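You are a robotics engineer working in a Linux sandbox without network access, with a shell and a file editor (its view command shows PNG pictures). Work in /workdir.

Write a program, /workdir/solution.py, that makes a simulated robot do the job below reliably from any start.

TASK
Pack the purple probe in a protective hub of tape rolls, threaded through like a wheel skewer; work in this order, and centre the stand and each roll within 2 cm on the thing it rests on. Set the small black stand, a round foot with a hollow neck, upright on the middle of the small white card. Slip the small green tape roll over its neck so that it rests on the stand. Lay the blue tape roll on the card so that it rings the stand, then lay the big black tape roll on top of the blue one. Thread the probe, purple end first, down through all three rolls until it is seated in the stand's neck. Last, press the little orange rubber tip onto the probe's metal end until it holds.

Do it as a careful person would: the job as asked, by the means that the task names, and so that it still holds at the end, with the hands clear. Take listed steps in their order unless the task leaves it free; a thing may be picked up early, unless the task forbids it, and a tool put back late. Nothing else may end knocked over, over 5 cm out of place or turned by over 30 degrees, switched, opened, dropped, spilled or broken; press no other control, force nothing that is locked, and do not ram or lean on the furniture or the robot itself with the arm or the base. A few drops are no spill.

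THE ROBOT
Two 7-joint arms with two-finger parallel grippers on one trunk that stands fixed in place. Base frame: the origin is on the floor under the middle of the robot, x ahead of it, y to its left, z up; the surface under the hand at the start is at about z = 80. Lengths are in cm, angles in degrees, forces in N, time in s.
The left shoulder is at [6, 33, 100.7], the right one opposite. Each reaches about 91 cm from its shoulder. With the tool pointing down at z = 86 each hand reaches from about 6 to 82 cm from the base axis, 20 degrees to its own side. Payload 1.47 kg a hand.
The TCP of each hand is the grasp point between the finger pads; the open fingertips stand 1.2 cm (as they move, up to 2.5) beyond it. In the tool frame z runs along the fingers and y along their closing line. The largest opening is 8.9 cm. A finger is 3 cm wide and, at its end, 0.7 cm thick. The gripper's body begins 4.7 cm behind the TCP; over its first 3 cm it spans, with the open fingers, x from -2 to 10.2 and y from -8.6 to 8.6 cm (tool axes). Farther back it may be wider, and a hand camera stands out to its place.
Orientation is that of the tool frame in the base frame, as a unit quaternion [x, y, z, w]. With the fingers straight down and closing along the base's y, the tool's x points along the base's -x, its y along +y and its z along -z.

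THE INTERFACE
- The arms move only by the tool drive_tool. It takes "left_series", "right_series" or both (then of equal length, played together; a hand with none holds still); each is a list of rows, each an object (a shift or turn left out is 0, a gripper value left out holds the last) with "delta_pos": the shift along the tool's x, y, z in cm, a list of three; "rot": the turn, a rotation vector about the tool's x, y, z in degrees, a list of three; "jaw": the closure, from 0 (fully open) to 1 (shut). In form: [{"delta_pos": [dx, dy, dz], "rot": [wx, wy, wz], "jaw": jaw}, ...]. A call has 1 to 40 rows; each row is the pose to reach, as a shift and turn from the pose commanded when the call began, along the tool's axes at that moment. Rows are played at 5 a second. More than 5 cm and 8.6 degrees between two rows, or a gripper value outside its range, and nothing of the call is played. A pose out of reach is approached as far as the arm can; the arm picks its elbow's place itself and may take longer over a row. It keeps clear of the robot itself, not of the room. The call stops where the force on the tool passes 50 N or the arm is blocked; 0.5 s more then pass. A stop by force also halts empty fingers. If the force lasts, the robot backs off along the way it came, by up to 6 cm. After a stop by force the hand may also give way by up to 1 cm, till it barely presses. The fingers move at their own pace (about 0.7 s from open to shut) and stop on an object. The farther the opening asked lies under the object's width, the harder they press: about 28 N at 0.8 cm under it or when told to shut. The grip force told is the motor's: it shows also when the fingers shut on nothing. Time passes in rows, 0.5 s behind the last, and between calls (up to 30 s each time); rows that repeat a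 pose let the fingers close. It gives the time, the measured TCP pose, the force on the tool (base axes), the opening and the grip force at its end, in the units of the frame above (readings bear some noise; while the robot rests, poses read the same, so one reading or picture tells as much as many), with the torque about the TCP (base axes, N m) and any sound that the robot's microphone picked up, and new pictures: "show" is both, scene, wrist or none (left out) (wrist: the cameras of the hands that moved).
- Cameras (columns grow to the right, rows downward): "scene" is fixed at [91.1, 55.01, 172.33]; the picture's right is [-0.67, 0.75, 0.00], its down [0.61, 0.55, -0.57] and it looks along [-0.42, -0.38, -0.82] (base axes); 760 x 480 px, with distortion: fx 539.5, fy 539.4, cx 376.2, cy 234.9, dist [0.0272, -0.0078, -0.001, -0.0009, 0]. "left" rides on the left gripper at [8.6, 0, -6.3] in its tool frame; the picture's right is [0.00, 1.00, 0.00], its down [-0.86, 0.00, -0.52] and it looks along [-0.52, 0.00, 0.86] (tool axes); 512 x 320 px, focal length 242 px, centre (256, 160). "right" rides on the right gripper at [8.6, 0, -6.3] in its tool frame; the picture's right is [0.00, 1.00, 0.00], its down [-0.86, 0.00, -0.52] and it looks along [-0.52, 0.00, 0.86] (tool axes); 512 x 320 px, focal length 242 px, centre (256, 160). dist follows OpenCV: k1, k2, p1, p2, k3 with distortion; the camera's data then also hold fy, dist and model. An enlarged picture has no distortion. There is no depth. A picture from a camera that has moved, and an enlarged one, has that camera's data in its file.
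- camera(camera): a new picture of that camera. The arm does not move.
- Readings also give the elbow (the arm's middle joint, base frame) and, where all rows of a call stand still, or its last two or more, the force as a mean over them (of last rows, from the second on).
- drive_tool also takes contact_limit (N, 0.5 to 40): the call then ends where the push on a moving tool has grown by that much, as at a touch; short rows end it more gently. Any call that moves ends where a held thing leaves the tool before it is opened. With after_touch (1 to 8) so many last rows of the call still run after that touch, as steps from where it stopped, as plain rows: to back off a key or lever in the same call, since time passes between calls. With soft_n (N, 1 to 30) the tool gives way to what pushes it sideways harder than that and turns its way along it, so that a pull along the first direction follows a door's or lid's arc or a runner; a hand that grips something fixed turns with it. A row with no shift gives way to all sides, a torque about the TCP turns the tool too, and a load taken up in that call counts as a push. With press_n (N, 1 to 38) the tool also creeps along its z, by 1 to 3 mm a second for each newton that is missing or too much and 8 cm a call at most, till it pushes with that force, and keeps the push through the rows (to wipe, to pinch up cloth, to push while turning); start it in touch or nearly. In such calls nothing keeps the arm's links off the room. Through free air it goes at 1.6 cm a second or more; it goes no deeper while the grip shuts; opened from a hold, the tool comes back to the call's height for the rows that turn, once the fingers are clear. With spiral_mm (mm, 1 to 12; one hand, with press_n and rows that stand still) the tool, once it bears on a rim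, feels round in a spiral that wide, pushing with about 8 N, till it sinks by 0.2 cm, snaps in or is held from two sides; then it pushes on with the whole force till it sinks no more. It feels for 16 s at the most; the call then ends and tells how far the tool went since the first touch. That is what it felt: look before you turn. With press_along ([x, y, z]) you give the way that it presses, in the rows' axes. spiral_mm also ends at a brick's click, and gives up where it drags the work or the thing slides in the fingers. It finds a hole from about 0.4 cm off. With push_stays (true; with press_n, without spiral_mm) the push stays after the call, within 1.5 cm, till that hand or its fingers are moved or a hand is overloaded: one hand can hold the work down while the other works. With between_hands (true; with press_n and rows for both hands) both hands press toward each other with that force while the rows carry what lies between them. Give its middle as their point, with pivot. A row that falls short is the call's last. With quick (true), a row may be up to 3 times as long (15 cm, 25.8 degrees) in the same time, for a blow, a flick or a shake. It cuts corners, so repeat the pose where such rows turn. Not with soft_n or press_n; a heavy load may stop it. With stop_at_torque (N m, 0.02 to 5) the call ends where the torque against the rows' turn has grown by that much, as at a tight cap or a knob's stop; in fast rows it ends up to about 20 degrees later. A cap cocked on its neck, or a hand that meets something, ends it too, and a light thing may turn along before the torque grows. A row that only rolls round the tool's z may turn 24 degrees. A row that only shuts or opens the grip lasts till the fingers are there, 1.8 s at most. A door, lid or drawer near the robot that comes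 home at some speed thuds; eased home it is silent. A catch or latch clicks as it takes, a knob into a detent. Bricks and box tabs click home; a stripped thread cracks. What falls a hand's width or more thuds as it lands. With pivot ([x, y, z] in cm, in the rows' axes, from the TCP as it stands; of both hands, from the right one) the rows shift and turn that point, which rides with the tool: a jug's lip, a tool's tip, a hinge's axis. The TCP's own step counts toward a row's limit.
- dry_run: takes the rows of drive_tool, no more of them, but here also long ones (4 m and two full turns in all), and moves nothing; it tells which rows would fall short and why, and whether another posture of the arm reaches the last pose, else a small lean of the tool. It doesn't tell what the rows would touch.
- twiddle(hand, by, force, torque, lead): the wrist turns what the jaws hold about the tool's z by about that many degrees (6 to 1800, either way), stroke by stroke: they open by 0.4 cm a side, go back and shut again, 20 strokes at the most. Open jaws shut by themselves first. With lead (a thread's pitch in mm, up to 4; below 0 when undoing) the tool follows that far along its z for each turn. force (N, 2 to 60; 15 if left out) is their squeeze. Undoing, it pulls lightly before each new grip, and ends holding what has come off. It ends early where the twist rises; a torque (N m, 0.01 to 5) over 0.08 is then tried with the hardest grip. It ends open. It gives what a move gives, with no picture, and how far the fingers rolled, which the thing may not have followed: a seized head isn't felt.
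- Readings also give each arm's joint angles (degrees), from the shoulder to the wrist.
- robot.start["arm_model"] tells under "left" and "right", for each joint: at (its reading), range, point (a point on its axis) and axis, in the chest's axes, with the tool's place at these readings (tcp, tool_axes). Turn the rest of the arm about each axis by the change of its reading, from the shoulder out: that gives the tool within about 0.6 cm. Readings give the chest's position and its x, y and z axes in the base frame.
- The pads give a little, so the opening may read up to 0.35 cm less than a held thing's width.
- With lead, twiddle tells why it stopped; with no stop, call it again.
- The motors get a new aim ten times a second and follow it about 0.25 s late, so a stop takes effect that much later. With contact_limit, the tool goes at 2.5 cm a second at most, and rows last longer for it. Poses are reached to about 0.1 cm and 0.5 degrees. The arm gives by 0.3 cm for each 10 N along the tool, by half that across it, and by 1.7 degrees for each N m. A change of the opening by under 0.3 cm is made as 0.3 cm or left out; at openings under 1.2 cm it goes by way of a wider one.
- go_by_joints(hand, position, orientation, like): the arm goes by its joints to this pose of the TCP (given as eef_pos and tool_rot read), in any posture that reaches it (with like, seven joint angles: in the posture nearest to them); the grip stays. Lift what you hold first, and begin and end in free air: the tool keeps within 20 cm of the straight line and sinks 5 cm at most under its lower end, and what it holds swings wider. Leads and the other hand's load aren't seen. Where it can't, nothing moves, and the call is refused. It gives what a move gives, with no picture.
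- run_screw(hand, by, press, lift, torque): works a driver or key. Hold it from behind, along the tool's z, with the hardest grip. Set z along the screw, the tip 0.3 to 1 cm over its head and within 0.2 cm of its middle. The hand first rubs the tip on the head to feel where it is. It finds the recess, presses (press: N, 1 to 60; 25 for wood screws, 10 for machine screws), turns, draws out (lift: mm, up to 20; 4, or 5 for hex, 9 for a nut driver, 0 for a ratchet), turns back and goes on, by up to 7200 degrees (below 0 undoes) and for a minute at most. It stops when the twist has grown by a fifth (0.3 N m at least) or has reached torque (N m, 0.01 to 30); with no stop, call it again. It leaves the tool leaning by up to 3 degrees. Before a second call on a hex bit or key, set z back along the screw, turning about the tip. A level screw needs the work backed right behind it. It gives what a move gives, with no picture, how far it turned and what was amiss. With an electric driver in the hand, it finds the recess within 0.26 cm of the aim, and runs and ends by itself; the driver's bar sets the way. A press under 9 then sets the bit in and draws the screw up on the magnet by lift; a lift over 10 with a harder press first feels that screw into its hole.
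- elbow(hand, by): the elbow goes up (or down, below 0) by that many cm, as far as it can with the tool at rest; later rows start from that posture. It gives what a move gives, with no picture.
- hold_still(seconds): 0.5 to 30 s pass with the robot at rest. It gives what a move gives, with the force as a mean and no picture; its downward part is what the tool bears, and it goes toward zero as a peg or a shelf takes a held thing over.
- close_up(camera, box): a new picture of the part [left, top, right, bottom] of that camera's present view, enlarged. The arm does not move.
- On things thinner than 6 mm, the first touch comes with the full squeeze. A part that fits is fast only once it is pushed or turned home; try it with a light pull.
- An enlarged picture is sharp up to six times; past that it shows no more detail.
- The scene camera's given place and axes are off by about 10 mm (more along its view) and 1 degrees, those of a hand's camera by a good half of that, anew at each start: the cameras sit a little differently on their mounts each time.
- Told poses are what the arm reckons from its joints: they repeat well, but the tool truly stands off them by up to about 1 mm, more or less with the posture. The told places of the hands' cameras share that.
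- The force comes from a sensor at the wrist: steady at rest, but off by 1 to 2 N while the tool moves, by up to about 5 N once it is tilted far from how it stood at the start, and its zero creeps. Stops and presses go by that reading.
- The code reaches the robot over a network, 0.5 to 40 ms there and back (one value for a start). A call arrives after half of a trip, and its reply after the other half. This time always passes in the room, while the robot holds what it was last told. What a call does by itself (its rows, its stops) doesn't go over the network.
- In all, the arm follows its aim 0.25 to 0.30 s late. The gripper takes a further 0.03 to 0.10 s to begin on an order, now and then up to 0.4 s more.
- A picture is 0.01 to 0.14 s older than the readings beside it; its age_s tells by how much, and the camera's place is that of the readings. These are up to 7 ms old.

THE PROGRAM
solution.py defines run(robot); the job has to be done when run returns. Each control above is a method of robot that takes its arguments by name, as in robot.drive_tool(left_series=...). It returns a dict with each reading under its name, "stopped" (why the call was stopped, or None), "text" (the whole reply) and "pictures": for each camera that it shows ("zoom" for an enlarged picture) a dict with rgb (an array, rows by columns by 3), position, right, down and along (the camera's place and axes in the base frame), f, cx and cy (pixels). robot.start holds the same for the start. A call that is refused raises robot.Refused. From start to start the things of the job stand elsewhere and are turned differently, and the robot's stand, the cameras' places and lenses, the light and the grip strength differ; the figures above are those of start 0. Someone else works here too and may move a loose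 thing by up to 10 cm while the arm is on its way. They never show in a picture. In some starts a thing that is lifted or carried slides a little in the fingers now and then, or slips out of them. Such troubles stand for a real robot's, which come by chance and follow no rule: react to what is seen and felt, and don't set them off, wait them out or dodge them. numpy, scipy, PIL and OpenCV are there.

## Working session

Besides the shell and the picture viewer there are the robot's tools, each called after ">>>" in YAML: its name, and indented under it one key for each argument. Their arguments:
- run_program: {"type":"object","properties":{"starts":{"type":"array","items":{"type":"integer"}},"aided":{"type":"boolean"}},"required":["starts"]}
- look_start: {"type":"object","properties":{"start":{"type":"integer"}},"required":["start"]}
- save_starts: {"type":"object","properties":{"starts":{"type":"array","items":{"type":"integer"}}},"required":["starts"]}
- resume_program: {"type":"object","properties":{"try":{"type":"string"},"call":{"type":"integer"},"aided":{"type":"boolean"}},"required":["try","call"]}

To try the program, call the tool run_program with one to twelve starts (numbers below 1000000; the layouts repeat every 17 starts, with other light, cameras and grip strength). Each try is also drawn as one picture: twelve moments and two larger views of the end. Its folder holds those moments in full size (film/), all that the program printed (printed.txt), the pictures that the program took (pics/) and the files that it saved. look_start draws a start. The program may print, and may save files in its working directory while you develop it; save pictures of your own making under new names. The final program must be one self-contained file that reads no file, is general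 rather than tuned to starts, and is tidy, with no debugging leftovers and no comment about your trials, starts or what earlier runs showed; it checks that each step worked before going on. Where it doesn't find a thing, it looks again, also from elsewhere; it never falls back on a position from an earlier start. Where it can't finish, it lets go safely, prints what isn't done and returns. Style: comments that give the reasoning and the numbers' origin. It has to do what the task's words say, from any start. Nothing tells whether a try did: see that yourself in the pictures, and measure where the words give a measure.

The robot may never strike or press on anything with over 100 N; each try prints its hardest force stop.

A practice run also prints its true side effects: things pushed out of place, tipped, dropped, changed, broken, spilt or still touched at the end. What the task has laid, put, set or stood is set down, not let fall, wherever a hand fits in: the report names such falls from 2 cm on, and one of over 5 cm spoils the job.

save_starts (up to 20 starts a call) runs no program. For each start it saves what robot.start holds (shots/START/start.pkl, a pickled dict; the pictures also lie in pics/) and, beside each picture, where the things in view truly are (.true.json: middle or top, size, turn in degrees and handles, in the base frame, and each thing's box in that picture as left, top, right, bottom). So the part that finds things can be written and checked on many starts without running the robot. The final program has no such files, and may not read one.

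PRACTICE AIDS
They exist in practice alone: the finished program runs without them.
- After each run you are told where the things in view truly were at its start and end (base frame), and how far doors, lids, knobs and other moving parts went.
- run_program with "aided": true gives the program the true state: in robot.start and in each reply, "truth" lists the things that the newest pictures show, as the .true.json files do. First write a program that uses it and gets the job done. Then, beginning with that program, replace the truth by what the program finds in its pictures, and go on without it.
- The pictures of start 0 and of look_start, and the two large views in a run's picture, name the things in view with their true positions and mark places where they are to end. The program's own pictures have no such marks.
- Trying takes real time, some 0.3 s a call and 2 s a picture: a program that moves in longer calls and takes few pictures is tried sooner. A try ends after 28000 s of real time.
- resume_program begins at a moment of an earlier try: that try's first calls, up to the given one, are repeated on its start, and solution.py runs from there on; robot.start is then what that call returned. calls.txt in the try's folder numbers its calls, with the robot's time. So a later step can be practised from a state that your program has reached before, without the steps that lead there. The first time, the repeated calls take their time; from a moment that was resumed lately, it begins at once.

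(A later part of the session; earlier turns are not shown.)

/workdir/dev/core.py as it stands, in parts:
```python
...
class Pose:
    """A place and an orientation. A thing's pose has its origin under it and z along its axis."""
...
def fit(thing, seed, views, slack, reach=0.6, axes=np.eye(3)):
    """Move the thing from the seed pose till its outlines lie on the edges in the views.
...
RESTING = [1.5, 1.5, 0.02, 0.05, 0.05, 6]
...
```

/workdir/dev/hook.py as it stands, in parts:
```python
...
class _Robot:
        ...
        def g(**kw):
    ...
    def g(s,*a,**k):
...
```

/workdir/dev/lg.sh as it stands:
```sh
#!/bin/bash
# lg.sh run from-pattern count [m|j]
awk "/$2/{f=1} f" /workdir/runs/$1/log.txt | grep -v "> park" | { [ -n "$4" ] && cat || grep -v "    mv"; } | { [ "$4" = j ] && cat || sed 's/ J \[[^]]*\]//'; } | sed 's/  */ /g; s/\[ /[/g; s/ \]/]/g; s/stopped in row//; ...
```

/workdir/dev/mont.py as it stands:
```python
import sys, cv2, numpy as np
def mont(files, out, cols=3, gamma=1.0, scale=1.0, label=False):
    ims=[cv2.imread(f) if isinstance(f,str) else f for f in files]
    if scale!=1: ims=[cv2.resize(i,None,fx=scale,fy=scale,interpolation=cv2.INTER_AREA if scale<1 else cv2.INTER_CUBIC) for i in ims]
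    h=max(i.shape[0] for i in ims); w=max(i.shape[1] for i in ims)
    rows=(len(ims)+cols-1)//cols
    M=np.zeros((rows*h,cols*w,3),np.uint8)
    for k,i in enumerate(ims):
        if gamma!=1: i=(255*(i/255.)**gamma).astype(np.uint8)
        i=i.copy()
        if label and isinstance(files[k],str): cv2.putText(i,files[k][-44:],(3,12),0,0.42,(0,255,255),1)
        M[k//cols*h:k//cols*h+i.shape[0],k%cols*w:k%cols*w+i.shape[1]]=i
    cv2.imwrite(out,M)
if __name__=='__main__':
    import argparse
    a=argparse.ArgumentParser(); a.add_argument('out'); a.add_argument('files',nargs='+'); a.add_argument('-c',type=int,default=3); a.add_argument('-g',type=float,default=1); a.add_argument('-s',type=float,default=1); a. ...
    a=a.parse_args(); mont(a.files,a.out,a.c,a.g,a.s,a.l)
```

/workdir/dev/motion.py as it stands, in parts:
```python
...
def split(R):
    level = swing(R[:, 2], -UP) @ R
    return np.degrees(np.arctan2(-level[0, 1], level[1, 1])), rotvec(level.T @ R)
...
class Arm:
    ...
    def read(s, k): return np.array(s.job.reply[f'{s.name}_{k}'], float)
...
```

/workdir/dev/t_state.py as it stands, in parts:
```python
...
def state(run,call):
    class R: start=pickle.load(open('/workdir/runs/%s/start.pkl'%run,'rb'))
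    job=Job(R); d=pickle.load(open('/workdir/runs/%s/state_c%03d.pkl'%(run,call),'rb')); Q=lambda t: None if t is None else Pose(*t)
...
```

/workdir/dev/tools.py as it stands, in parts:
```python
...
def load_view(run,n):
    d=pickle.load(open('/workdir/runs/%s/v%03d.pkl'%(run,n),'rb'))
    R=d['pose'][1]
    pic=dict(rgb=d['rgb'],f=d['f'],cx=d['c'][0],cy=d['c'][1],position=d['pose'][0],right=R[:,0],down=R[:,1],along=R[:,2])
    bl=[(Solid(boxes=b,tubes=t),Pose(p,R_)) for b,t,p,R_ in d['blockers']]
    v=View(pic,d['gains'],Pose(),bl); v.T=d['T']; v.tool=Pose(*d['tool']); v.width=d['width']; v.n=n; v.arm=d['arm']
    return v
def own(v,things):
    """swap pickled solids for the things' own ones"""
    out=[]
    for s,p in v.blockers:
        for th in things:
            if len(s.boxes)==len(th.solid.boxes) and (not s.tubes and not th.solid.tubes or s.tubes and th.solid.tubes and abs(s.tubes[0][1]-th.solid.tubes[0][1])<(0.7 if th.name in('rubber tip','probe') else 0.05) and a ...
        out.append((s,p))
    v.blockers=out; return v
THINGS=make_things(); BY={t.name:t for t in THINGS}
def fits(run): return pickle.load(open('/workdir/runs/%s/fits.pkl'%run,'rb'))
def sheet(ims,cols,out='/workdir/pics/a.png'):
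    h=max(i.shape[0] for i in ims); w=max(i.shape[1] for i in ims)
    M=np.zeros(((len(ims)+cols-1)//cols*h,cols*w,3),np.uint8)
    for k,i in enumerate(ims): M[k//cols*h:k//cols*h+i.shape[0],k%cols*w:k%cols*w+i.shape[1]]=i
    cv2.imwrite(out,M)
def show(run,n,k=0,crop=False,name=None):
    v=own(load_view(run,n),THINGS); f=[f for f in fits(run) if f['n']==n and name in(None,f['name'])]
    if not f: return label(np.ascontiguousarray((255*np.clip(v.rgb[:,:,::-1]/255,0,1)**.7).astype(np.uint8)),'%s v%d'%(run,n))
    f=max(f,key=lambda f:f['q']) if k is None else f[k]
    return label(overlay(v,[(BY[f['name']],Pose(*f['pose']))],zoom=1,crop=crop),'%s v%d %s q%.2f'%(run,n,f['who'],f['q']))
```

>>> run_program:
  starts: [101,102,103,104,105,106,107,108,109]

```text
start 101: the program ran to its end; ended at 315 s after 176 calls; force stops 0; side effects: none; picture: runs/024_start101/film.png
truly, at the start (base frame, cm): probe stand middle [75.1, 5.5, 82.7], turned -129.0 degrees; test log card middle [54.2, 17.6, 80.0], turned -113.0 degrees; insulating tape middle [64.6, 42.5, 80.9], turned 93.0 degrees; masking tape middle [68.7, 19.9, 81.2], turned 75.0 degrees; duct tape middle [53.0, -44.6, 82.4], turned 163.0 degrees; touch probe middle [50.6, -10.0, 80.8], turned -90.0 degrees; probe stand well top [75.1, 5.5, 80.8], turned -129.0 degrees; rubber tip middle [68.0, -2.0, 81.1], turned -90.0 degrees; meter switch middle [76.3, -16.7, 85.7], turned to 60.0 degrees (shut 0.0, open 60.0); log button middle [73.7, -23.5, 85.2], slid to -0.0 (shut 0.0, open 0.4); tare button middle [77.5, -21.3, 85.2], slid to -0.0 (shut 0.0, open 0.4); clear button middle [77.5, -25.7, 85.2], slid to -0.0 (shut 0.0, open 0.4); plus jog button middle [74.2, 37.3, 85.6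], slid to -0.0 (shut 0.0, open 0.4); unit dial middle [76.3, -30.3, 85.7], turned to -40.0 degrees (shut -40.0, open 40.0); minus jog button middle [74.2, 41.3, 85.6], slid to -0.0 (shut 0.0, open 0.4); stop knob middle [79.3, 34.9, 87.9], slid to 0.0 (shut 0.0, open 0.8)
truly, at the end (base frame, cm): probe stand middle [54.2, 17.5, 82.8], turned -119.0 degrees; test log card middle [54.2, 17.6, 80.0], turned -113.0 degrees; insulating tape middle [54.2, 17.5, 82.3], turned 43.0 degrees; masking tape middle [54.0, 17.4, 81.3], turned 76.0 degrees; duct tape middle [54.0, 17.3, 85.0], turned 166.0 degrees; touch probe middle [54.3, 17.4, 87.3], turned -149.0 degrees; probe stand well top [54.2, 17.5, 80.9], turned -119.0 degrees; rubber tip middle [54.3, 17.4, 93.8], turned -39.0 degrees
truly, parts that move: meter switch turns from 0 (shut) to 60 (open) degrees: 60 at the start, 60 to 60 on the way, 60 at the end; log button slides from 0 (shut) to 4 (open) mm: -0 at the start, -0 to -0 on the way, -0 at the end; tare button slides from 0 (shut) to 4 (open) mm: -0 at the start, -0 to -0 on the way, -0 at the end; clear button slides from 0 (shut) to 4 (open) mm: -0 at the start, -0 to -0 on the way, -0 at the end; plus jog button slides from 0 (shut) to 4 (open) mm: -0 at the start, -0 to -0 on the way, -0 at the end; unit dial turns from -40 (shut) to 40 (open) degrees: -40 at the start, -40 to -40 on the way, -40 at the end; minus jog button slides from 0 (shut) to 4 (open) mm: -0 at the start, -0 to -0 on the way, -0 at the end; stop knob slides from 0 (shut) to 8 (open) mm: 0 at the start, 0 to 0 on the way, 0 at the end
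set the stand on the card: done
slip the green roll over its neck: done
lay the blue roll round the stand: done
lay the black roll on the blue one: done
seat the probe in the neck: done
press the rubber tip onto the probe: done
All steps are done.

start 102: the program ran to its end; ended at 331 s after 183 calls; force stops 0; side effects: none; picture: runs/024_start102/film.png
truly, at the start (base frame, cm): probe stand middle [69.8, 9.5, 82.7], turned -131.0 degrees; test log card middle [55.7, 7.7, 80.0], turned 77.0 degrees; insulating tape middle [49.7, 24.5, 80.9], turned 8.0 degrees; masking tape middle [60.2, 51.9, 81.2], turned -163.0 degrees; duct tape middle [45.9, -38.3, 82.4], turned 58.0 degrees; touch probe middle [45.6, -10.0, 80.8], turned -90.0 degrees; probe stand well top [69.8, 9.5, 80.8], turned -131.0 degrees; rubber tip middle [63.0, -2.0, 81.1], turned -90.0 degrees; log button middle [68.7, -23.5, 85.2], slid to -0.0 (shut 0.0, open 0.4); meter switch middle [71.3, -16.7, 85.7], turned to 60.0 degrees (shut 0.0, open 60.0); tare button middle [72.5, -21.3, 85.2], slid to -0.0 (shut 0.0, open 0.4); clear button middle [72.5, -25.7, 85.2], slid to -0.0 (shut 0.0, open 0.4); unit dial middle [71.3, -30.3, 85.7], turned to -40.0 degrees (shut -40.0, open 40.0); plus jog button middle [69.2, 37.3, 85.6], slid to -0.0 (shut 0.0, open 0.4); 20 g test weight middle [69.0, -41.3, 81.9], turned -90.0 degrees; minus jog button middle [69.2, 41.3, 85.6], slid to -0.0 (shut 0.0, open 0.4)
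truly, at the end (base frame, cm): probe stand middle [55.6, 7.7, 82.8], turned -152.0 degrees; test log card middle [55.7, 7.7, 80.0], turned 77.0 degrees; insulating tape middle [55.9, 7.7, 82.3], turned 12.0 degrees; masking tape middle [55.5, 7.7, 81.3], turned -160.0 degrees; duct tape middle [55.4, 7.7, 85.0], turned 63.0 degrees; touch probe middle [55.8, 7.7, 87.3], turned -152.0 degrees
truly, parts that move: log button slides from 0 (shut) to 4 (open) mm: -0 at the start, -0 to -0 on the way, -0 at the end; meter switch turns from 0 (shut) to 60 (open) degrees: 60 at the start, 60 to 60 on the way, 60 at the end; tare button slides from 0 (shut) to 4 (open) mm: -0 at the start, -0 to -0 on the way, -0 at the end; clear button slides from 0 (shut) to 4 (open) mm: -0 at the start, -0 to -0 on the way, -0 at the end; unit dial turns from -40 (shut) to 40 (open) degrees: -40 at the start, -40 to -40 on the way, -40 at the end; plus jog button slides from 0 (shut) to 4 (open) mm: -0 at the start, -0 to -0 on the way, -0 at the end; minus jog button slides from 0 (shut) to 4 (open) mm: -0 at the start, -0 to -0 on the way, -0 at the end; stop knob slides from 0 (shut) to 8 (open) mm: 0 at the start, 0 to 0 on the way, 0 at the end
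set the stand on the card: done
slip the green roll over its neck: done
lay the blue roll round the stand: done
lay the black roll on the blue one: done
seat the probe in the neck: done
press the rubber tip onto the probe: done
All steps are done.

start 103: the program ran to its end; ended at 319 s after 189 calls; force stops 0; side effects: none; picture: runs/024_start103/film.png
truly, at the start (base frame, cm): probe stand middle [57.3, 3.0, 82.7], turned -107.0 degrees; test log card middle [47.8, -10.4, 80.0], turned 159.0 degrees; insulating tape middle [38.9, 8.6, 80.9], turned -64.0 degrees; masking tape middle [51.0, 20.3, 81.2], turned 100.0 degrees; duct tape middle [49.0, -53.9, 82.4], turned -165.0 degrees; touch probe middle [40.6, -20.0, 80.8], turned -90.0 degrees; probe stand well top [57.3, 3.0, 80.8], turned -107.0 degrees; plus jog button middle [64.2, 27.3, 85.6], slid to -0.0 (shut 0.0, open 0.4); stop knob middle [69.3, 24.9, 87.9], slid to 0.0 (shut 0.0, open 0.8); sweep button middle [64.2, 35.7, 85.6], slid to -0.0 (shut 0.0, open 0.4); log button middle [63.7, -33.5, 85.2], slid to -0.0 (shut 0.0, open 0.4); meter switch middle [66.3, -26.7, 85.7], turned to 60.0 degrees (shut 0.0, open 60.0); rubber tip middle [58.0, -12.0, 81.1], turned -90.0 degrees; home button middle [64.2, 39.7, 85.6], slid to -0.0 (shut 0.0, open 0.4); tare button middle [67.5, -31.3, 85.2], slid to -0.0 (shut 0.0, open 0.4); angle dial middle [73.1, 30.7, 86.1], turned to 120.0 degrees (shut -120.0, open 120.0)
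truly, at the end (base frame, cm): probe stand middle [48.1, -10.4, 82.8], turned -115.0 degrees; test log card middle [47.8, -10.4, 80.0], turned 160.0 degrees; insulating tape middle [48.3, -10.5, 82.3], turned -69.0 degrees; masking tape middle [47.7, -10.5, 81.3], turned 101.0 degrees; duct tape middle [47.8, -9.9, 85.0], turned -156.0 degrees; touch probe middle [47.9, -10.4, 87.3], turned -29.0 degrees; probe stand well top [48.1, -10.4, 80.9], turned -115.0 degrees; go button middle [64.2, 43.7, 85.6], slid to -0.0 (shut 0.0, open 0.4); home button middle [64.2, 39.7, 85.6], slid to -0.0 (shut 0.0, open 0.4); sweep button middle [64.2, 35.7, 85.6], slid to -0.0 (shut 0.0, open 0.4); 20 g test weight middle [64.0, -51.3, 81.9], turned -90.0 degrees; 50 g test weight middle [64.0, -54.1, 82.2], turned -90.0 degrees; log button middle [63.7, -33.5, 85.2], slid to -0.0 (shut 0.0, open 0.4); unit dial middle [66.3, -40.3, 85.7], turned to -40.0 degrees (shut -40.0, open 40.0); 100 g test weight middle [64.0, -57.5, 82.6], turned -90.0 degrees; rubber tip middle [47.9, -10.4, 93.8], turned -85.0 degrees
truly, parts that move: plus jog button slides from 0 (shut) to 4 (open) mm: -0 at the start, -0 to -0 on the way, -0 at the end; stop knob slides from 0 (shut) to 8 (open) mm: 0 at the start, 0 to 0 on the way, 0 at the end; sweep button slides from 0 (shut) to 4 (open) mm: -0 at the start, -0 to -0 on the way, -0 at the end; log button slides from 0 (shut) to 4 (open) mm: -0 at the start, -0 to -0 on the way, -0 at the end; meter switch turns from 0 (shut) to 60 (open) degrees: 60 at the start, 60 to 60 on the way, 60 at the end; home button slides from 0 (shut) to 4 (open) mm: -0 at the start, -0 to -0 on the way, -0 at the end; tare button slides from 0 (shut) to 4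 (open) mm: -0 at the start, -0 to -0 on the way, -0 at the end; angle dial turns from -120 (shut) to 120 (open) degrees: 120 at the start, 120 to 120 on the way, 120 at the end
set the stand on the card: done
slip the green roll over its neck: done
lay the blue roll round the stand: done
lay the black roll on the blue one: done
seat the probe in the neck: done
press the rubber tip onto the probe: done
All steps are done.

start 104: the program ran to its end; ended at 371 s after 204 calls; force stops 0; side effects: none; picture: runs/024_start104/film.png
truly, at the start (base frame, cm): probe stand middle [72.5, 26.4, 82.8], turned 88.0 degrees; test log card middle [44.8, 9.5, 80.0], turned -179.0 degrees; insulating tape middle [62.5, 11.2, 80.9], turned -23.0 degrees; masking tape middle [49.4, 27.8, 81.2], turned 111.0 degrees; duct tape middle [45.7, -44.0, 82.4], turned -84.0 degrees; touch probe middle [45.6, -10.0, 80.8], turned -90.0 degrees; probe stand well top [72.6, 26.4, 80.9], turned 88.0 degrees; rubber tip middle [63.0, -2.0, 81.1], turned -90.0 degrees; log button middle [68.7, -23.5, 85.2], slid to -0.0 (shut 0.0, open 0.4); meter switch middle [71.3, -16.7, 85.7], turned to 60.0 degrees (shut 0.0, open 60.0); tare button middle [72.5, -21.3, 85.2], slid to -0.0 (shut 0.0, open 0.4)
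truly, at the end (base frame, cm): probe stand middle [44.9, 9.4, 82.8], turned 82.0 degrees; test log card middle [44.8, 9.5, 80.0], turned -179.0 degrees; insulating tape middle [45.1, 9.4, 82.3], turned -22.0 degrees; masking tape middle [44.6, 9.5, 81.3], turned 108.0 degrees; duct tape middle [44.6, 9.2, 85.0], turned -82.0 degrees; touch probe middle [45.0, 9.4, 87.3], turned -123.0 degrees; rubber tip middle [45.0, 9.4, 93.8], turned -95.0 degrees
truly, parts that move: log button slides from 0 (shut) to 4 (open) mm: -0 at the start, -0 to -0 on the way, -0 at the end; meter switch turns from 0 (shut) to 60 (open) degrees: 60 at the start, 60 to 60 on the way, 60 at the end; tare button slides from 0 (shut) to 4 (open) mm: -0 at the start, -0 to -0 on the way, -0 at the end; stop knob slides from 0 (shut) to 8 (open) mm: 0 at the start, 0 to 0 on the way, 0 at the end; plus jog button slides from 0 (shut) to 4 (open) mm: -0 at the start, -0 to -0 on the way, -0 at the end; minus jog button slides from 0 (shut) to 4 (open) mm: -0 at the start, -0 to -0 on the way, -0 at the end; sweep button slides from 0 (shut) to 4 (open) mm: -0 at the start, -0 to -0 on the way, -0 at the end; turntable turns from 0 (shut) to 90 (open) degrees: 90 at the start, 90 to 90 on the way, 90 at the end
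set the stand on the card: done
slip the green roll over its neck: done
lay the blue roll round the stand: done
lay the black roll on the blue one: done
seat the probe in the neck: done
press the rubber tip onto the probe: done
All steps are done.

start 105: the program ran to its end; ended at 356 s after 196 calls; force stops 0; side effects: none; picture: runs/024_start105/film.png
truly, at the start (base frame, cm): probe stand middle [61.9, 7.3, 82.7], turned 26.0 degrees; test log card middle [39.9, -3.5, 80.0], turned 28.0 degrees; insulating tape middle [38.7, 9.3, 80.9], turned 133.0 degrees; masking tape middle [54.2, 35.9, 81.2], turned 4.0 degrees; duct tape middle [43.7, -39.3, 82.4], turned -167.0 degrees; touch probe middle [40.6, -15.0, 80.8], turned -90.0 degrees; probe stand well top [61.9, 7.3, 80.8], turned 26.0 degrees; plus jog button middle [64.2, 32.3, 85.6], slid to -0.0 (shut 0.0, open 0.4); minus jog button middle [64.2, 36.3, 85.6], slid to -0.0 (shut 0.0, open 0.4); stop knob middle [69.3, 29.9, 87.9], slid to 0.0 (shut 0.0, open 0.8); sweep button middle [64.2, 40.7, 85.6], slid to -0.0 (shut 0.0, open 0.4); home button middle [64.2, 44.7, 85.6], slid to -0.0 (shut 0.0, open 0.4); rubber tip middle [58.0, -7.0, 81.1], turned -90.0 degrees; speed dial middle [68.9, 42.3, 86.1], turned to 40.0 degrees (shut -40.0, open 40.0); angle dial middle [73.1, 35.7, 86.1], turned to 120.0 degrees (shut -120.0, open 120.0); go button middle [64.2, 48.7, 85.6], slid to -0.0 (shut 0.0, open 0.4)
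truly, at the end (base frame, cm): probe stand middle [39.8, -3.6, 82.8], turned 31.0 degrees; test log card middle [39.9, -3.5, 80.0], turned 28.0 degrees; insulating tape middle [39.8, -3.6, 82.3], turned 129.0 degrees; masking tape middle [39.7, -3.4, 81.3], turned 11.0 degrees; duct tape middle [39.8, -3.4, 85.0], turned -163.0 degrees; touch probe middle [39.9, -3.7, 87.3], turned -33.0 degrees; go button middle [64.2, 48.7, 85.6], slid to -0.0 (shut 0.0, open 0.4); home button middle [64.2, 44.7, 85.6], slid to -0.0 (shut 0.0, open 0.4); sweep button middle [64.2, 40.7, 85.6], slid to -0.0 (shut 0.0, open 0.4); minus jog button middle [64.2, 36.3, 85.6], slid to -0.0 (shut 0.0, open 0.4); 100 g test weight middle [64.0, -52.5, 82.6], turned -90.0 degrees; 50 g test weight middle [64.0, -49.1, 82.2], turned -90.0 degrees; 20 g test weight middle [64.0, -46.3, 81.9], turned -90.0 degrees; 200 g test weight middle [64.0, -56.5, 83.1], turned -90.0 degrees; weight block middle [64.0, -51.9, 80.8], turned -90.0 degrees; plus jog button middle [64.2, 32.3, 85.6], slid to -0.0 (shut 0.0, open 0.4)
truly, parts that move: plus jog button slides from 0 (shut) to 4 (open) mm: -0 at the start, -0 to -0 on the way, -0 at the end; minus jog button slides from 0 (shut) to 4 (open) mm: -0 at the start, -0 to -0 on the way, -0 at the end; stop knob slides from 0 (shut) to 8 (open) mm: 0 at the start, 0 to 0 on the way, 0 at the end; sweep button slides from 0 (shut) to 4 (open) mm: -0 at the start, -0 to -0 on the way, -0 at the end; home button slides from 0 (shut) to 4 (open) mm: -0 at the start, -0 to -0 on the way, -0 at the end; speed dial turns from -40 (shut) to 40 (open) degrees: 40 at the start, 40 to 40 on the way, 40 at the end; angle dial turns from -120 (shut) to 120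 (open) degrees: 120 at the start, 120 to 120 on the way, 120 at the end; go button slides from 0 (shut) to 4 (open) mm: -0 at the start, -0 to -0 on the way, -0 at the end
set the stand on the card: done
slip the green roll over its neck: done
lay the blue roll round the stand: done
lay the black roll on the blue one: done
seat the probe in the neck: done
press the rubber tip onto the probe: done
All steps are done.

start 106: the program ran to its end; ended at 301 s after 172 calls; force stops 0; side effects: none; picture: runs/024_start106/film.png
truly, at the start (base frame, cm): probe stand middle [63.0, 12.7, 82.7], turned -66.0 degrees; test log card middle [46.6, 4.4, 80.0], turned 107.0 degrees; insulating tape middle [55.6, 28.4, 80.9], turned -40.0 degrees; masking tape middle [49.6, 43.9, 81.2], turned -132.0 degrees; duct tape middle [48.5, -19.3, 82.4], turned -82.0 degrees; touch probe middle [40.6, -10.0, 80.8], turned -90.0 degrees; probe stand well top [63.0, 12.7, 80.8], turned -66.0 degrees; rubber tip middle [58.0, -2.0, 81.1], turned -90.0 degrees; meter switch middle [66.3, -16.7, 85.7], turned to 60.0 degrees (shut 0.0, open 60.0); log button middle [63.7, -23.5, 85.2], slid to -0.0 (shut 0.0, open 0.4); tare button middle [67.5, -21.3, 85.2], slid to -0.0 (shut 0.0, open 0.4); clear button middle [67.5, -25.7, 85.2], slid to -0.0 (shut 0.0, open 0.4); unit dial middle [66.3, -30.3, 85.7], turned to -40.0 degrees (shut -40.0, open 40.0); plus jog button middle [64.2, 37.3, 85.6], slid to -0.0 (shut 0.0, open 0.4); stop knob middle [69.3, 34.9, 87.9], slid to 0.0 (shut 0.0, open 0.8); minus jog button middle [64.2, 41.3, 85.6], slid to -0.0 (shut 0.0, open 0.4)
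truly, at the end (base frame, cm): probe stand middle [46.5, 4.3, 82.8], turned -72.0 degrees; test log card middle [46.6, 4.4, 80.0], turned 107.0 degrees; insulating tape middle [46.7, 4.4, 82.3], turned -37.0 degrees; masking tape middle [46.3, 4.3, 81.3], turned -131.0 degrees; duct tape middle [46.8, 4.7, 85.0], turned -79.0 degrees; touch probe middle [46.6, 4.3, 87.3], turned -46.0 degrees; probe stand well top [46.5, 4.3, 80.9], turned -72.0 degrees; home button middle [64.2, 49.7, 85.6], slid to -0.0 (shut 0.0, open 0.4); sweep button middle [64.2, 45.7, 85.6], slid to -0.0 (shut 0.0, open 0.4); go button middle [64.2, 53.7, 85.6], slid to -0.0 (shut 0.0, open 0.4); minus jog button middle [64.2, 41.3, 85.6], slid to -0.0 (shut 0.0, open 0.4); plus jog button middle [64.2, 37.3, 85.6], slid to -0.0 (shut 0.0, open 0.4); 500 g test weight middle [63.5, -60.0, 83.1], turned -90.0 degrees; weight block middle [64.0, -46.9, 80.8], turned -90.0 degrees; speed dial middle [68.9, 47.3, 86.1], turned to 40.0 degrees (shut -40.0, open 40.0); drive switch middle [68.9, 53.3, 86.1], turned to 60.0 degrees (shut 0.0, open 60.0)
truly, parts that move: meter switch turns from 0 (shut) to 60 (open) degrees: 60 at the start, 60 to 60 on the way, 60 at the end; log button slides from 0 (shut) to 4 (open) mm: -0 at the start, -0 to -0 on the way, -0 at the end; tare button slides from 0 (shut) to 4 (open) mm: -0 at the start, -0 to -0 on the way, -0 at the end; clear button slides from 0 (shut) to 4 (open) mm: -0 at the start, -0 to -0 on the way, -0 at the end; unit dial turns from -40 (shut) to 40 (open) degrees: -40 at the start, -40 to -40 on the way, -40 at the end; plus jog button slides from 0 (shut) to 4 (open) mm: -0 at the start, -0 to -0 on the way, -0 at the end; stop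 knob slides from 0 (shut) to 8 (open) mm: 0 at the start, 0 to 0 on the way, 0 at the end; minus jog button slides from 0 (shut) to 4 (open) mm: -0 at the start, -0 to -0 on the way, -0 at the end
set the stand on the card: done
slip the green roll over its neck: done
lay the blue roll round the stand: done
lay the black roll on the blue one: done
seat the probe in the neck: done
press the rubber tip onto the probe: done
All steps are done.

start 107: the program ran to its end; ended at 307 s after 180 calls; force stops 0; side effects: none; picture: runs/024_start107/film.png
truly, at the start (base frame, cm): probe stand middle [69.5, -1.4, 82.7], turned 80.0 degrees; test log card middle [51.6, 3.2, 80.0], turned -73.0 degrees; insulating tape middle [62.0, 26.2, 80.9], turned 18.0 degrees; masking tape middle [47.5, 18.0, 81.2], turned -102.0 degrees; duct tape middle [47.7, -31.5, 82.4], turned -128.0 degrees; touch probe middle [45.6, -20.0, 80.8], turned -90.0 degrees; probe stand well top [69.5, -1.4, 80.8], turned 80.0 degrees; rubber tip middle [63.0, -12.0, 81.1], turned -90.0 degrees; meter switch middle [71.3, -26.7, 85.7], turned to 60.0 degrees (shut 0.0, open 60.0); log button middle [68.7, -33.5, 85.2], slid to -0.0 (shut 0.0, open 0.4); tare button middle [72.5, -31.3, 85.2], slid to -0.0 (shut 0.0, open 0.4); clear button middle [72.5, -35.7, 85.2], slid to -0.0 (shut 0.0, open 0.4); plus jog button middle [69.2, 27.3, 85.6], slid to -0.0 (shut 0.0, open 0.4); unit dial middle [71.3, -40.3, 85.7], turned to -40.0 degrees (shut -40.0, open 40.0); minus jog button middle [69.2, 31.3, 85.6], slid to -0.0 (shut 0.0, open 0.4); stop knob middle [74.3, 24.9, 87.9], slid to 0.0 (shut 0.0, open 0.8)
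truly, at the end (base frame, cm): probe stand middle [51.7, 3.2, 82.8], turned 85.0 degrees; test log card middle [51.6, 3.2, 80.0], turned -73.0 degrees; insulating tape middle [51.9, 2.9, 82.3], turned 31.0 degrees; masking tape middle [51.7, 3.3, 81.3], turned -90.0 degrees; duct tape middle [51.8, 3.4, 85.0], turned -131.0 degrees; touch probe middle [51.6, 3.1, 87.3], turned -45.0 degrees; probe stand well top [51.7, 3.2, 80.9], turned 85.0 degrees
truly, parts that move: meter switch turns from 0 (shut) to 60 (open) degrees: 60 at the start, 60 to 60 on the way, 60 at the end; log button slides from 0 (shut) to 4 (open) mm: -0 at the start, -0 to -0 on the way, -0 at the end; tare button slides from 0 (shut) to 4 (open) mm: -0 at the start, -0 to -0 on the way, -0 at the end; clear button slides from 0 (shut) to 4 (open) mm: -0 at the start, -0 to -0 on the way, -0 at the end; plus jog button slides from 0 (shut) to 4 (open) mm: -0 at the start, -0 to -0 on the way, -0 at the end; unit dial turns from -40 (shut) to 40 (open) degrees: -40 at the start, -40 to -40 on the way, -40 at the end; minus jog button slides from 0 (shut) to 4 (open) mm: -0 at the start, -0 to -0 on the way, -0 at the end; stop knob slides from 0 (shut) to 8 (open) mm: 0 at the start, 0 to 0 on the way, 0 at the end
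set the stand on the card: done
slip the green roll over its neck: done
lay the blue roll round the stand: done
lay the black roll on the blue one: done
seat the probe in the neck: done
press the rubber tip onto the probe: done
All steps are done.

start 108: the program ran to its end; ended at 296 s after 166 calls; force stops 0; side effects: none; picture: runs/024_start108/film.png
truly, at the start (base frame, cm): probe stand middle [66.1, 2.2, 82.7], turned 19.0 degrees; test log card middle [44.3, -7.4, 80.0], turned -172.0 degrees; insulating tape middle [48.5, 12.3, 80.9], turned 50.0 degrees; masking tape middle [50.6, 27.4, 81.2], turned 67.0 degrees; duct tape middle [38.9, -46.9, 82.4], turned 93.0 degrees; touch probe middle [40.6, -15.0, 80.8], turned -90.0 degrees; probe stand well top [66.1, 2.2, 80.8], turned 19.0 degrees; plus jog button middle [64.2, 32.3, 85.6], slid to -0.0 (shut 0.0, open 0.4); minus jog button middle [64.2, 36.3, 85.6], slid to -0.0 (shut 0.0, open 0.4); stop knob middle [69.3, 29.9, 87.9], slid to 0.0 (shut 0.0, open 0.8); home button middle [64.2, 44.7, 85.6], slid to -0.0 (shut 0.0, open 0.4); rubber tip middle [58.0, -7.0, 81.1], turned -90.0 degrees; angle dial middle [73.1, 35.7, 86.1], turned to 120.0 degrees (shut -120.0, open 120.0); go button middle [64.2, 48.7, 85.6], slid to -0.0 (shut 0.0, open 0.4); meter switch middle [66.3, -21.7, 85.7], turned to 60.0 degrees (shut 0.0, open 60.0); log button middle [63.7, -28.5, 85.2], slid to -0.0 (shut 0.0, open 0.4)
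truly, at the end (base frame, cm): probe stand middle [44.2, -7.5, 82.8], turned 22.0 degrees; test log card middle [44.3, -7.4, 80.0], turned -172.0 degrees; insulating tape middle [44.3, -7.6, 82.3], turned 46.0 degrees; masking tape middle [44.1, -7.3, 81.3], turned 62.0 degrees; duct tape middle [44.2, -7.3, 85.0], turned 99.0 degrees; touch probe middle [44.3, -7.5, 87.3], turned -53.0 degrees; go button middle [64.2, 48.7, 85.6], slid to -0.0 (shut 0.0, open 0.4); home button middle [64.2, 44.7, 85.6], slid to -0.0 (shut 0.0, open 0.4); sweep button middle [64.2, 40.7, 85.6], slid to -0.0 (shut 0.0, open 0.4); minus jog button middle [64.2, 36.3, 85.6], slid to -0.0 (shut 0.0, open 0.4); 100 g test weight middle [64.0, -52.5, 82.6], turned -90.0 degrees; 50 g test weight middle [64.0, -49.1, 82.2], turned -90.0 degrees; 20 g test weight middle [64.0, -46.3, 81.9], turned -90.0 degrees; 200 g test weight middle [64.0, -56.5, 83.1], turned -90.0 degrees; plus jog button middle [64.2, 32.3, 85.6], slid to -0.0 (shut 0.0, open 0.4); weight block middle [64.0, -51.9, 80.8], turned -90.0 degrees
truly, parts that move: plus jog button slides from 0 (shut) to 4 (open) mm: -0 at the start, -0 to -0 on the way, -0 at the end; minus jog button slides from 0 (shut) to 4 (open) mm: -0 at the start, -0 to -0 on the way, -0 at the end; stop knob slides from 0 (shut) to 8 (open) mm: 0 at the start, 0 to 0 on the way, 0 at the end; home button slides from 0 (shut) to 4 (open) mm: -0 at the start, -0 to -0 on the way, -0 at the end; angle dial turns from -120 (shut) to 120 (open) degrees: 120 at the start, 120 to 120 on the way, 120 at the end; go button slides from 0 (shut) to 4 (open) mm: -0 at the start, -0 to -0 on the way, -0 at the end; meter switch turns from 0 (shut) to 60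 (open) degrees: 60 at the start, 60 to 60 on the way, 60 at the end; log button slides from 0 (shut) to 4 (open) mm: -0 at the start, -0 to -0 on the way, -0 at the end
set the stand on the card: done
slip the green roll over its neck: done
lay the blue roll round the stand: done
lay the black roll on the blue one: done
seat the probe in the neck: done
press the rubber tip onto the probe: done
All steps are done.

start 109: the program ran to its end; ended at 428 s after 260 calls; force stops 0; side effects: none; picture: runs/024_start109/film.png
truly, at the start (base frame, cm): probe stand middle [62.0, 6.7, 82.7], turned 70.0 degrees; test log card middle [41.4, -2.7, 80.0], turned -73.0 degrees; insulating tape middle [46.2, 16.0, 80.9], turned -137.0 degrees; masking tape middle [44.0, 35.7, 81.2], turned 147.0 degrees; duct tape middle [50.1, -46.1, 82.4], turned -144.0 degrees; touch probe middle [40.6, -20.0, 80.8], turned -90.0 degrees; probe stand well top [62.0, 6.7, 80.8], turned 70.0 degrees; plus jog button middle [64.2, 27.3, 85.6], slid to -0.0 (shut 0.0, open 0.4); minus jog button middle [64.2, 31.3, 85.6], slid to -0.0 (shut 0.0, open 0.4); stop knob middle [69.3, 24.9, 87.9], slid to 0.0 (shut 0.0, open 0.8); sweep button middle [64.2, 35.7, 85.6], slid to -0.0 (shut 0.0, open 0.4); rubber tip middle [58.0, -12.0, 81.1], turned -90.0 degrees; home button middle [64.2, 39.7, 85.6], slid to -0.0 (shut 0.0, open 0.4); angle dial middle [73.1, 30.7, 86.1], turned to 120.0 degrees (shut -120.0, open 120.0); go button middle [64.2, 43.7, 85.6], slid to -0.0 (shut 0.0, open 0.4); meter switch middle [66.3, -26.7, 85.7], turned to 60.0 degrees (shut 0.0, open 60.0)
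truly, at the end (base frame, cm): probe stand middle [41.4, -2.7, 82.8], turned 76.0 degrees; test log card middle [41.4, -2.7, 80.0], turned -73.0 degrees; insulating tape middle [41.1, -2.6, 82.3], turned -138.0 degrees; masking tape middle [41.7, -2.9, 81.3], turned 149.0 degrees; duct tape middle [41.7, -2.8, 85.0], turned -145.0 degrees; touch probe middle [41.3, -2.8, 87.3], turned -116.0 degrees; go button middle [64.2, 43.7, 85.6], slid to -0.0 (shut 0.0, open 0.4); home button middle [64.2, 39.7, 85.6], slid to -0.0 (shut 0.0, open 0.4); sweep button middle [64.2, 35.7, 85.6], slid to -0.0 (shut 0.0, open 0.4); 20 g test weight middle [64.0, -51.3, 81.9], turned -90.0 degrees; 50 g test weight middle [64.0, -54.1, 82.2], turned -90.0 degrees; log button middle [63.7, -33.5, 85.2], slid to -0.0 (shut 0.0, open 0.4); unit dial middle [66.3, -40.3, 85.7], turned to -40.0 degrees (shut -40.0, open 40.0); 100 g test weight middle [64.0, -57.5, 82.6], turned -90.0 degrees; minus jog button middle [64.2, 31.3, 85.6], slid to -0.0 (shut 0.0, open 0.4); 200 g test weight middle [64.0, -61.5, 83.1], turned -90.0 degrees
truly, parts that move: plus jog button slides from 0 (shut) to 4 (open) mm: -0 at the start, -0 to -0 on the way, -0 at the end; minus jog button slides from 0 (shut) to 4 (open) mm: -0 at the start, -0 to -0 on the way, -0 at the end; stop knob slides from 0 (shut) to 8 (open) mm: 0 at the start, 0 to 0 on the way, 0 at the end; sweep button slides from 0 (shut) to 4 (open) mm: -0 at the start, -0 to -0 on the way, -0 at the end; home button slides from 0 (shut) to 4 (open) mm: -0 at the start, -0 to -0 on the way, -0 at the end; angle dial turns from -120 (shut) to 120 (open) degrees: 120 at the start, 120 to 120 on the way, 120 at the end; go button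 slides from 0 (shut) to 4 (open) mm: -0 at the start, -0 to -0 on the way, -0 at the end; meter switch turns from 0 (shut) to 60 (open) degrees: 60 at the start, 60 to 60 on the way, 60 at the end
set the stand on the card: done
slip the green roll over its neck: done
lay the blue roll round the stand: done
lay the black roll on the blue one: done
the probe slipped out of the fingers; trying again
the probe slipped out of the fingers; trying again
seat the probe in the neck: done
press the rubber tip onto the probe: done
All steps are done.
```

```bash
cd /workdir; for r in runs/024*; do echo -n "$r goes $(grep -c 'contact=11' $r/log.txt) holds $(grep -c '> tip_holds' $r/log.txt) downs $(grep -c 'contact=3.0' $r/log.txt) search $(grep -c '> search' $r/log.txt) plan $(grep -c '> plan_grasp' $r/log.txt) lowq "; grep -E "fit v.*(confirm|look_in_hand|sight_probe)" $r/log.txt | awk '{v=$4; for(i=1;i<=NF;i++) if($i=="q") q=$(i+1); if(q>m[v]) {m[v]=q; w[v]=$5"/"$6}} END{for(v in m) if(m[v]<0.7) printf "%s:%s:%s ",v,w[v],m[v]; print ""}'; done; ls runs/024_start101/film; cat > dev/ends.py <<'EOF'
import sys,glob,cv2,numpy as np,re
ims=[]
for r in sorted(sum((glob.glob('/workdir/runs/'+p+'*') for p in sys.argv[1:]),[])):
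    f=cv2.imread(r+'/film.png'); big=f[600:,:640].astype(int)
    m=(big[...,2]>200)&(big[...,0]>200)&(big[...,1]<80); ys,xs=np.nonzero(m); cx,cy=(xs.min()+xs.max())/2/640,(ys.min()+ys.max())/2/400
    im=cv2.imread(sorted(glob.glob(r+'/film/*'))[-1]); h,w=im.shape[:2]
    c=cv2.getRectSubPix(im,(int(w*.14),int(w*.17)),(cx*w,cy*h-0.01*h)); c=cv2.resize(c,(250,304),interpolation=cv2.INTER_CUBIC); c=(255*(c/255)**.7).astype(np.uint8)
    cv2.putText(c,r.split('/')[-1],(3,14),0,.45,(0,255,255),1); ims.append(c)
n=min(6,len(ims)); ims+=[ims[0]*0]*(-len(ims)%n)
cv2.imwrite('/workdir/pics/a.png',np.vstack([np.hstack(ims[i:i+n]) for i in range(0,len(ims),n)]))
EOF
python3 dev/ends.py 024
```

```text
runs/024_start101 goes 3 holds 1 downs 6 search 0 plan 6 lowq v30:confirm/stand:0.67 
runs/024_start102 goes 1 holds 1 downs 6 search 0 plan 7 lowq v33:confirm/stand:0.22 
runs/024_start103 goes 1 holds 1 downs 7 search 1 plan 6 lowq 
runs/024_start104 goes 1 holds 1 downs 6 search 0 plan 6 lowq v30:confirm/stand:0.25 v40:confirm/stand:0.24 v31:confirm/stand:0.31 v41:confirm/stand:0.26 v32:confirm/stand:0.27 v23:confirm/stand:0.32 v51:confirm/stand:0.28 v42:confirm/stand:0.24 v24:confirm/stand:0.36 v52:confirm/stand:0.35 v34:confirm/stand:0.19 v53:confirm/stand:0.24 v36:confirm/stand:0.27 v46:confirm/stand:0.29 v37:confirm/stand:0.25 v47:confirm/stand:0.23 v38:confirm/stand:0.25 v49:confirm/stand:0.22 
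runs/024_start105 goes 1 holds 1 downs 7 search 1 plan 7 lowq v46:confirm/blue:0.04 
runs/024_start106 goes 1 holds 1 downs 6 search 0 plan 6 lowq v21:confirm/stand:0.26 v27:confirm/stand:0.18 v28:confirm/stand:0.31 v29:confirm/stand:0.16 
runs/024_start107 goes 3 holds 1 downs 6 search 0 plan 6 lowq 
runs/024_start108 goes 1 holds 1 downs 6 search 0 plan 6 lowq 
runs/024_start109 goes 7 holds 1 downs 6 search 2 plan 8 lowq 
00_0s.png
01_20s.png
02_42s.png
03_61s.png
04_81s.png
05_99s.png
06_124s.png
07_151s.png
08_179s.png
09_218s.png
10_278s.png
11_315s.png
```

View /workdir/pics/a.png

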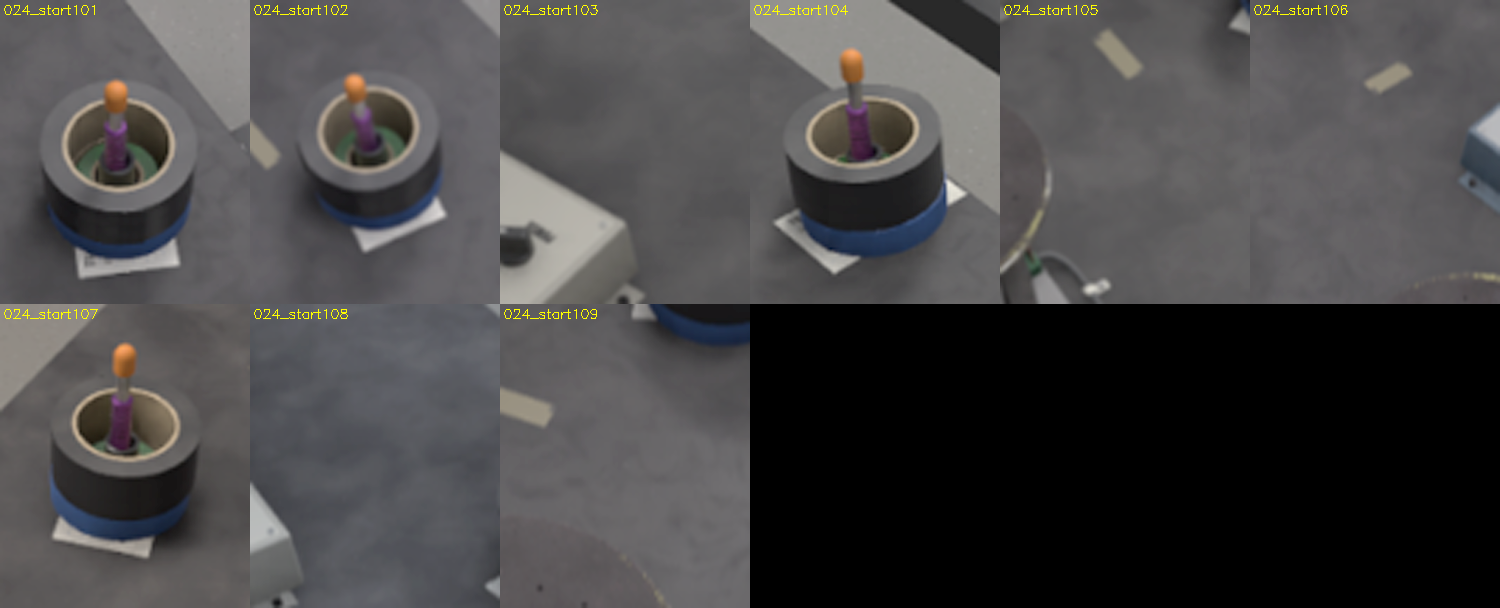

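```bash
cd /workdir; python3 - <<'EOF'
s=open('dev/ends.py').read()
a=s.index("    f=cv2.imread(r+'/film.png')"); b=s.index("    c=cv2.getRectSubPix")
s=s[:a]+"""    im=cv2.imread(sorted(glob.glob(r+'/film/*'))[-1]); h,w=im.shape[:2]; g=im.astype(float)
    p=cv2.GaussianBlur(np.minimum(g[...,0],g[...,2])-g[...,1],(0,0),2); y,x=np.unravel_index(p.argmax(),p.shape); cx,cy=x/w,y/h+0.03
"""+s[b:]
s=s.replace('(250,304)','(170,206)').replace('min(6,','min(9,')
open('dev/ends.py','w').write(s)
EOF
python3 dev/ends.py 024; dev/lg.sh 024_start104 "mount" 400 | awk '/confirm/{v=$2; if(v==l) next; l=v} {print}' | cut -c1-90 | sed -n '3,50p'
```

```text
c37 mount [-0.31 0.38 -0.96] [0.06 -0.14 -0.01] table 80.00
c40 > find_fixtures left
c41 knob [74.18 34.69 80.]
c43 v22 confirm stand q 0.60 [72.47 26.45 82.75] tilt 0.0 
c44 v23 confirm stand q 0.32 [76.49 30.7 82.75] tilt 0.0 
c45 v24 confirm stand q 0.36 [76.63 14.55 82.75] tilt 0.0 
c46 v25 confirm green roll q 0.99 [62.48 11.21 80.95] tilt 0.0 
c47 v26 confirm blue roll q 0.99 [49.42 27.79 81.26] tilt 0.0 
c48 v27 confirm probe q 0.93 [45.58 -9.91 80.79] tilt 90.0 
c49 v28 confirm rubber tip q 1.00 [62.96 -1.95 81.08] tilt 0.0 
c53 v30 confirm stand q 0.25 [51.1 3.25 82.75] tilt 0.0 
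c54 v31 confirm stand q 0.31 [74.59 -12.18 82.75] tilt 0.0 
c55 v32 confirm stand q 0.27 [77. 8.75 82.75] tilt 0.0 
c59 v34 confirm stand q 0.19 [47.05 26.91 82.75] tilt 0.0 
c62 v36 confirm stand q 0.27 [63.66 67.91 82.75] tilt 0.0 
c63 v37 confirm stand q 0.25 [63.89 64.52 82.75] tilt 0.0 
c64 v38 confirm stand q 0.25 [49.06 12.34 82.75] tilt 0.0 
c67 v40 confirm stand q 0.24 [50.59 -14.5 82.75] tilt 0.0 
c68 v41 confirm stand q 0.26 [44.37 -14.48 82.75] tilt 0.0 
c69 v42 confirm stand q 0.24 [41.53 -14.6 82.75] tilt 0.0 
c70 v43 confirm black roll q 1.00 [45.56 -44.03 82.41] tilt 0.0 
c73 v45 confirm stand q 0.66 [72.5 26.51 82.75] tilt 0.0 
c74 v46 confirm stand q 0.29 [77.15 13.07 82.75] tilt 0.0 
c75 v47 confirm stand q 0.23 [51.38 8.12 82.75] tilt 0.0 
c80 v49 confirm stand q 0.22 [35.55 -3.11 82.75] tilt 0.0 
c84 v51 confirm stand q 0.28 [72.47 -12.51 82.75] tilt 0.0 
c85 v52 confirm stand q 0.35 [76.6 13.39 82.75] tilt 0.0 
c86 v53 confirm stand q 0.24 [75.15 3.09 82.75] tilt 0.0 
c89 v55 confirm stand q 0.86 [72.47 26.47 82.74] tilt 0.0 
c89 > pick stand 
c89 > plan_grasp stand 
c89 grasp left [72.47 26.47 85.31] 77.7240677912653 [0.02 0.01 0.] 4.0 5.5 cpu 2.8
c92 v56 confirm stand q 0.74 [72.5 26.53 82.74] tilt 0.0 
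c94 v57 confirm stand q 0.72 [72.48 26.54 82.74] tilt 0.0 
c94 > grab left stand 
c97 -> True
c97 > set_down left 
c97 > plan_yaw left 
c97 -> 75
c97 > inspect_support left card 
c101 v58 confirm card q 0.80 [44.8 9.53 80.04] tilt 0.0 
c104 > release left
c107 v59 confirm stand q 0.95 [44.77 9.6 82.73] tilt 0.0 
c107 > pick green roll 
c107 > plan_grasp green roll 
c107 grasp left [62.48 11.21 82.55] 73.6973857424932 [0. 0. -0.] 1.65 8.9 cpu 0.6
c110 v60 confirm green roll q 1.00 [62.5 11.21 80.96] tilt 0.0 
c112 v61 confirm green roll q 1.00 [62.5 11.19 80.95] tilt 0.0 
```

View /workdir/pics/a.png

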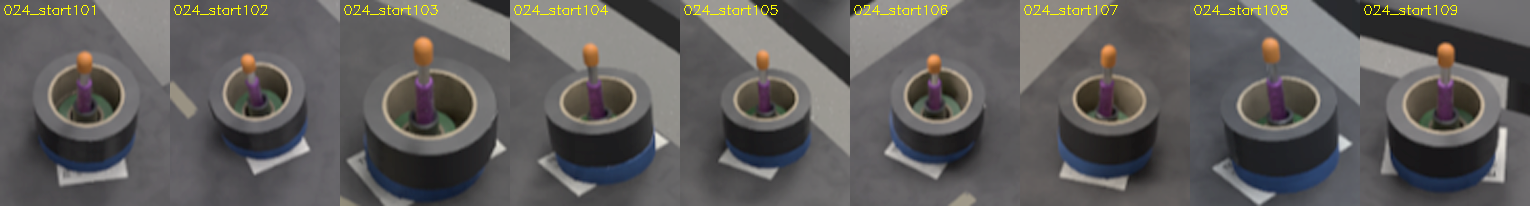

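```bash
cd /workdir/dev; python3 - <<'EOF'
from tools import *
sheet([show(r,n,None,crop=True,name='stand') for r,n in [('024_start104',22),('024_start104',45),('024_start104',57),('024_start101',30)]],4)
EOF
cd ..; for r in runs/02[1234]*; do grep -E "fit v.*confirm stand" $r/log.txt | awk '{v=$4; for(i=1;i<=NF;i++) if($i=="q") q=$(i+1); if(q>m[v]) m[v]=q} END{for(v in m) print m[v]}'; done | sort -n | awk '{h[int($1*20)/20]++} END{for(k in h) print k,h[k]}' | sort -n | tr '\n' ';'
```

```text
0.15 3;0.2 6;0.25 9;0.3 3;0.35 2;0.45 1;0.65 1;0.7 4;0.75 13;0.8 12;0.85 46;0.9 98;0.95 57;1 1;
```

View /workdir/pics/a.png

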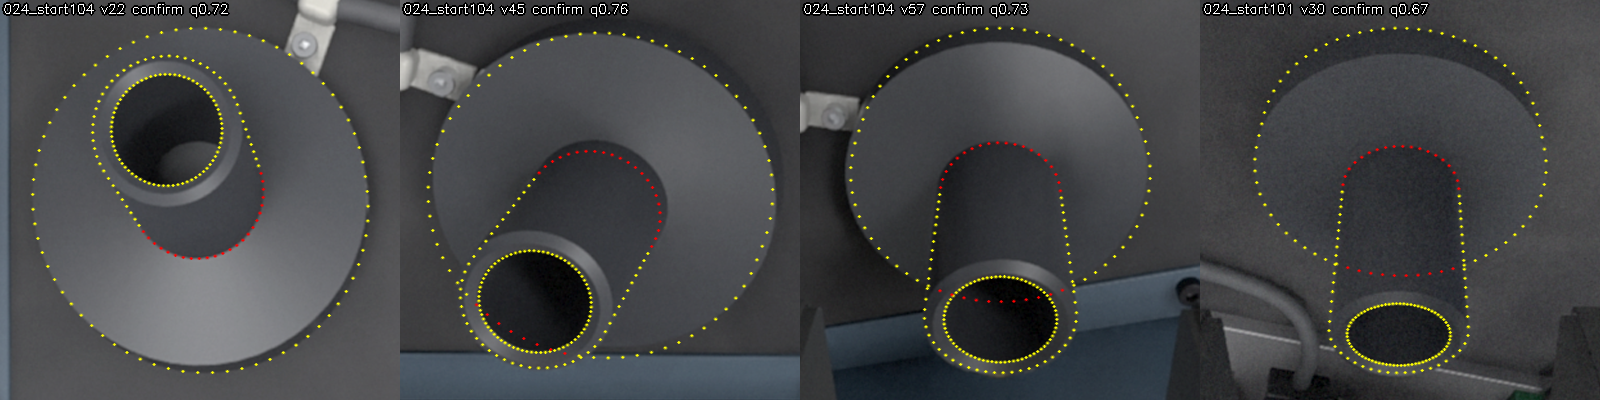

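```bash
cd /workdir/dev; cat > t_w.py <<'EOF'
from tools import *
from multiprocessing import Pool
def one(run):
    out=[]; best={}
    for f in fits(run):
        if f['name']=='stand' and f['who']=='confirm' and f['q']>best.get(f['n'],{'q':-1})['q']: best[f['n']]=f
    for n,f in best.items():
        v=own(load_view(run,n),THINGS); st=BY['stand']; qs=[]
        for wn,wf in((1,1),(1,.6),(.7,.5)):
            st.outlines[1].weight,st.outlines[2].weight=wn,wf
            qs.append(fit(st,Pose(*f['pose']),[v],RESTING)[1])
        out.append((run,n,f['q'],*qs))
    return out
runs=[r.split('/')[-1] for r in sorted(glob.glob('/workdir/runs/01[89]*')+glob.glob('/workdir/runs/02[0-4]*'))]
with Pool(8) as p: R=sum(p.map(one,runs),[])
Q=np.array([r[2:] for r in R]); t=Q[:,0]>0.55
print(len(Q),t.sum())
for k in (1,2,3): print('true low',np.sort(Q[t,k])[:8].round(2),'false high',np.sort(Q[~t,k])[-8:].round(2))
print([(r[0],r[1],round(r[2],2)) for r in R if 0.4<r[2]<0.7])
EOF
OMP_NUM_THREADS=1 python3 t_w.py
```

```text
501 423
true low [0.61 0.65 0.66 0.67 0.68 0.7  0.71 0.71] false high [0.4  0.4  0.4  0.41 0.42 0.44 0.5  0.56]
true low [0.62 0.69 0.71 0.71 0.73 0.74 0.74 0.75] false high [0.42 0.42 0.42 0.44 0.44 0.49 0.49 0.56]
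true low [0.6  0.72 0.73 0.73 0.76 0.77 0.77 0.77] false high [0.42 0.42 0.43 0.45 0.48 0.49 0.51 0.56]
[('019_start6', 92, 0.6), ('019_start6', 94, 0.41), ('020_start6', 129, 0.4), ('020_start6', 130, 0.42), ('020_start6', 135, 0.67), ('020_start6', 144, 0.41), ('020_start6', 150, 0.44), ('020_start6', 151, 0.67), ('020_start6', 181, 0.65), ('023_start14', 20, 0.5), ('024_start101', 29, 0.7), ('024_start101', 30, 0.67), ('024_start102', 33, 0.4), ('024_start104', 51, 0.43)]
```

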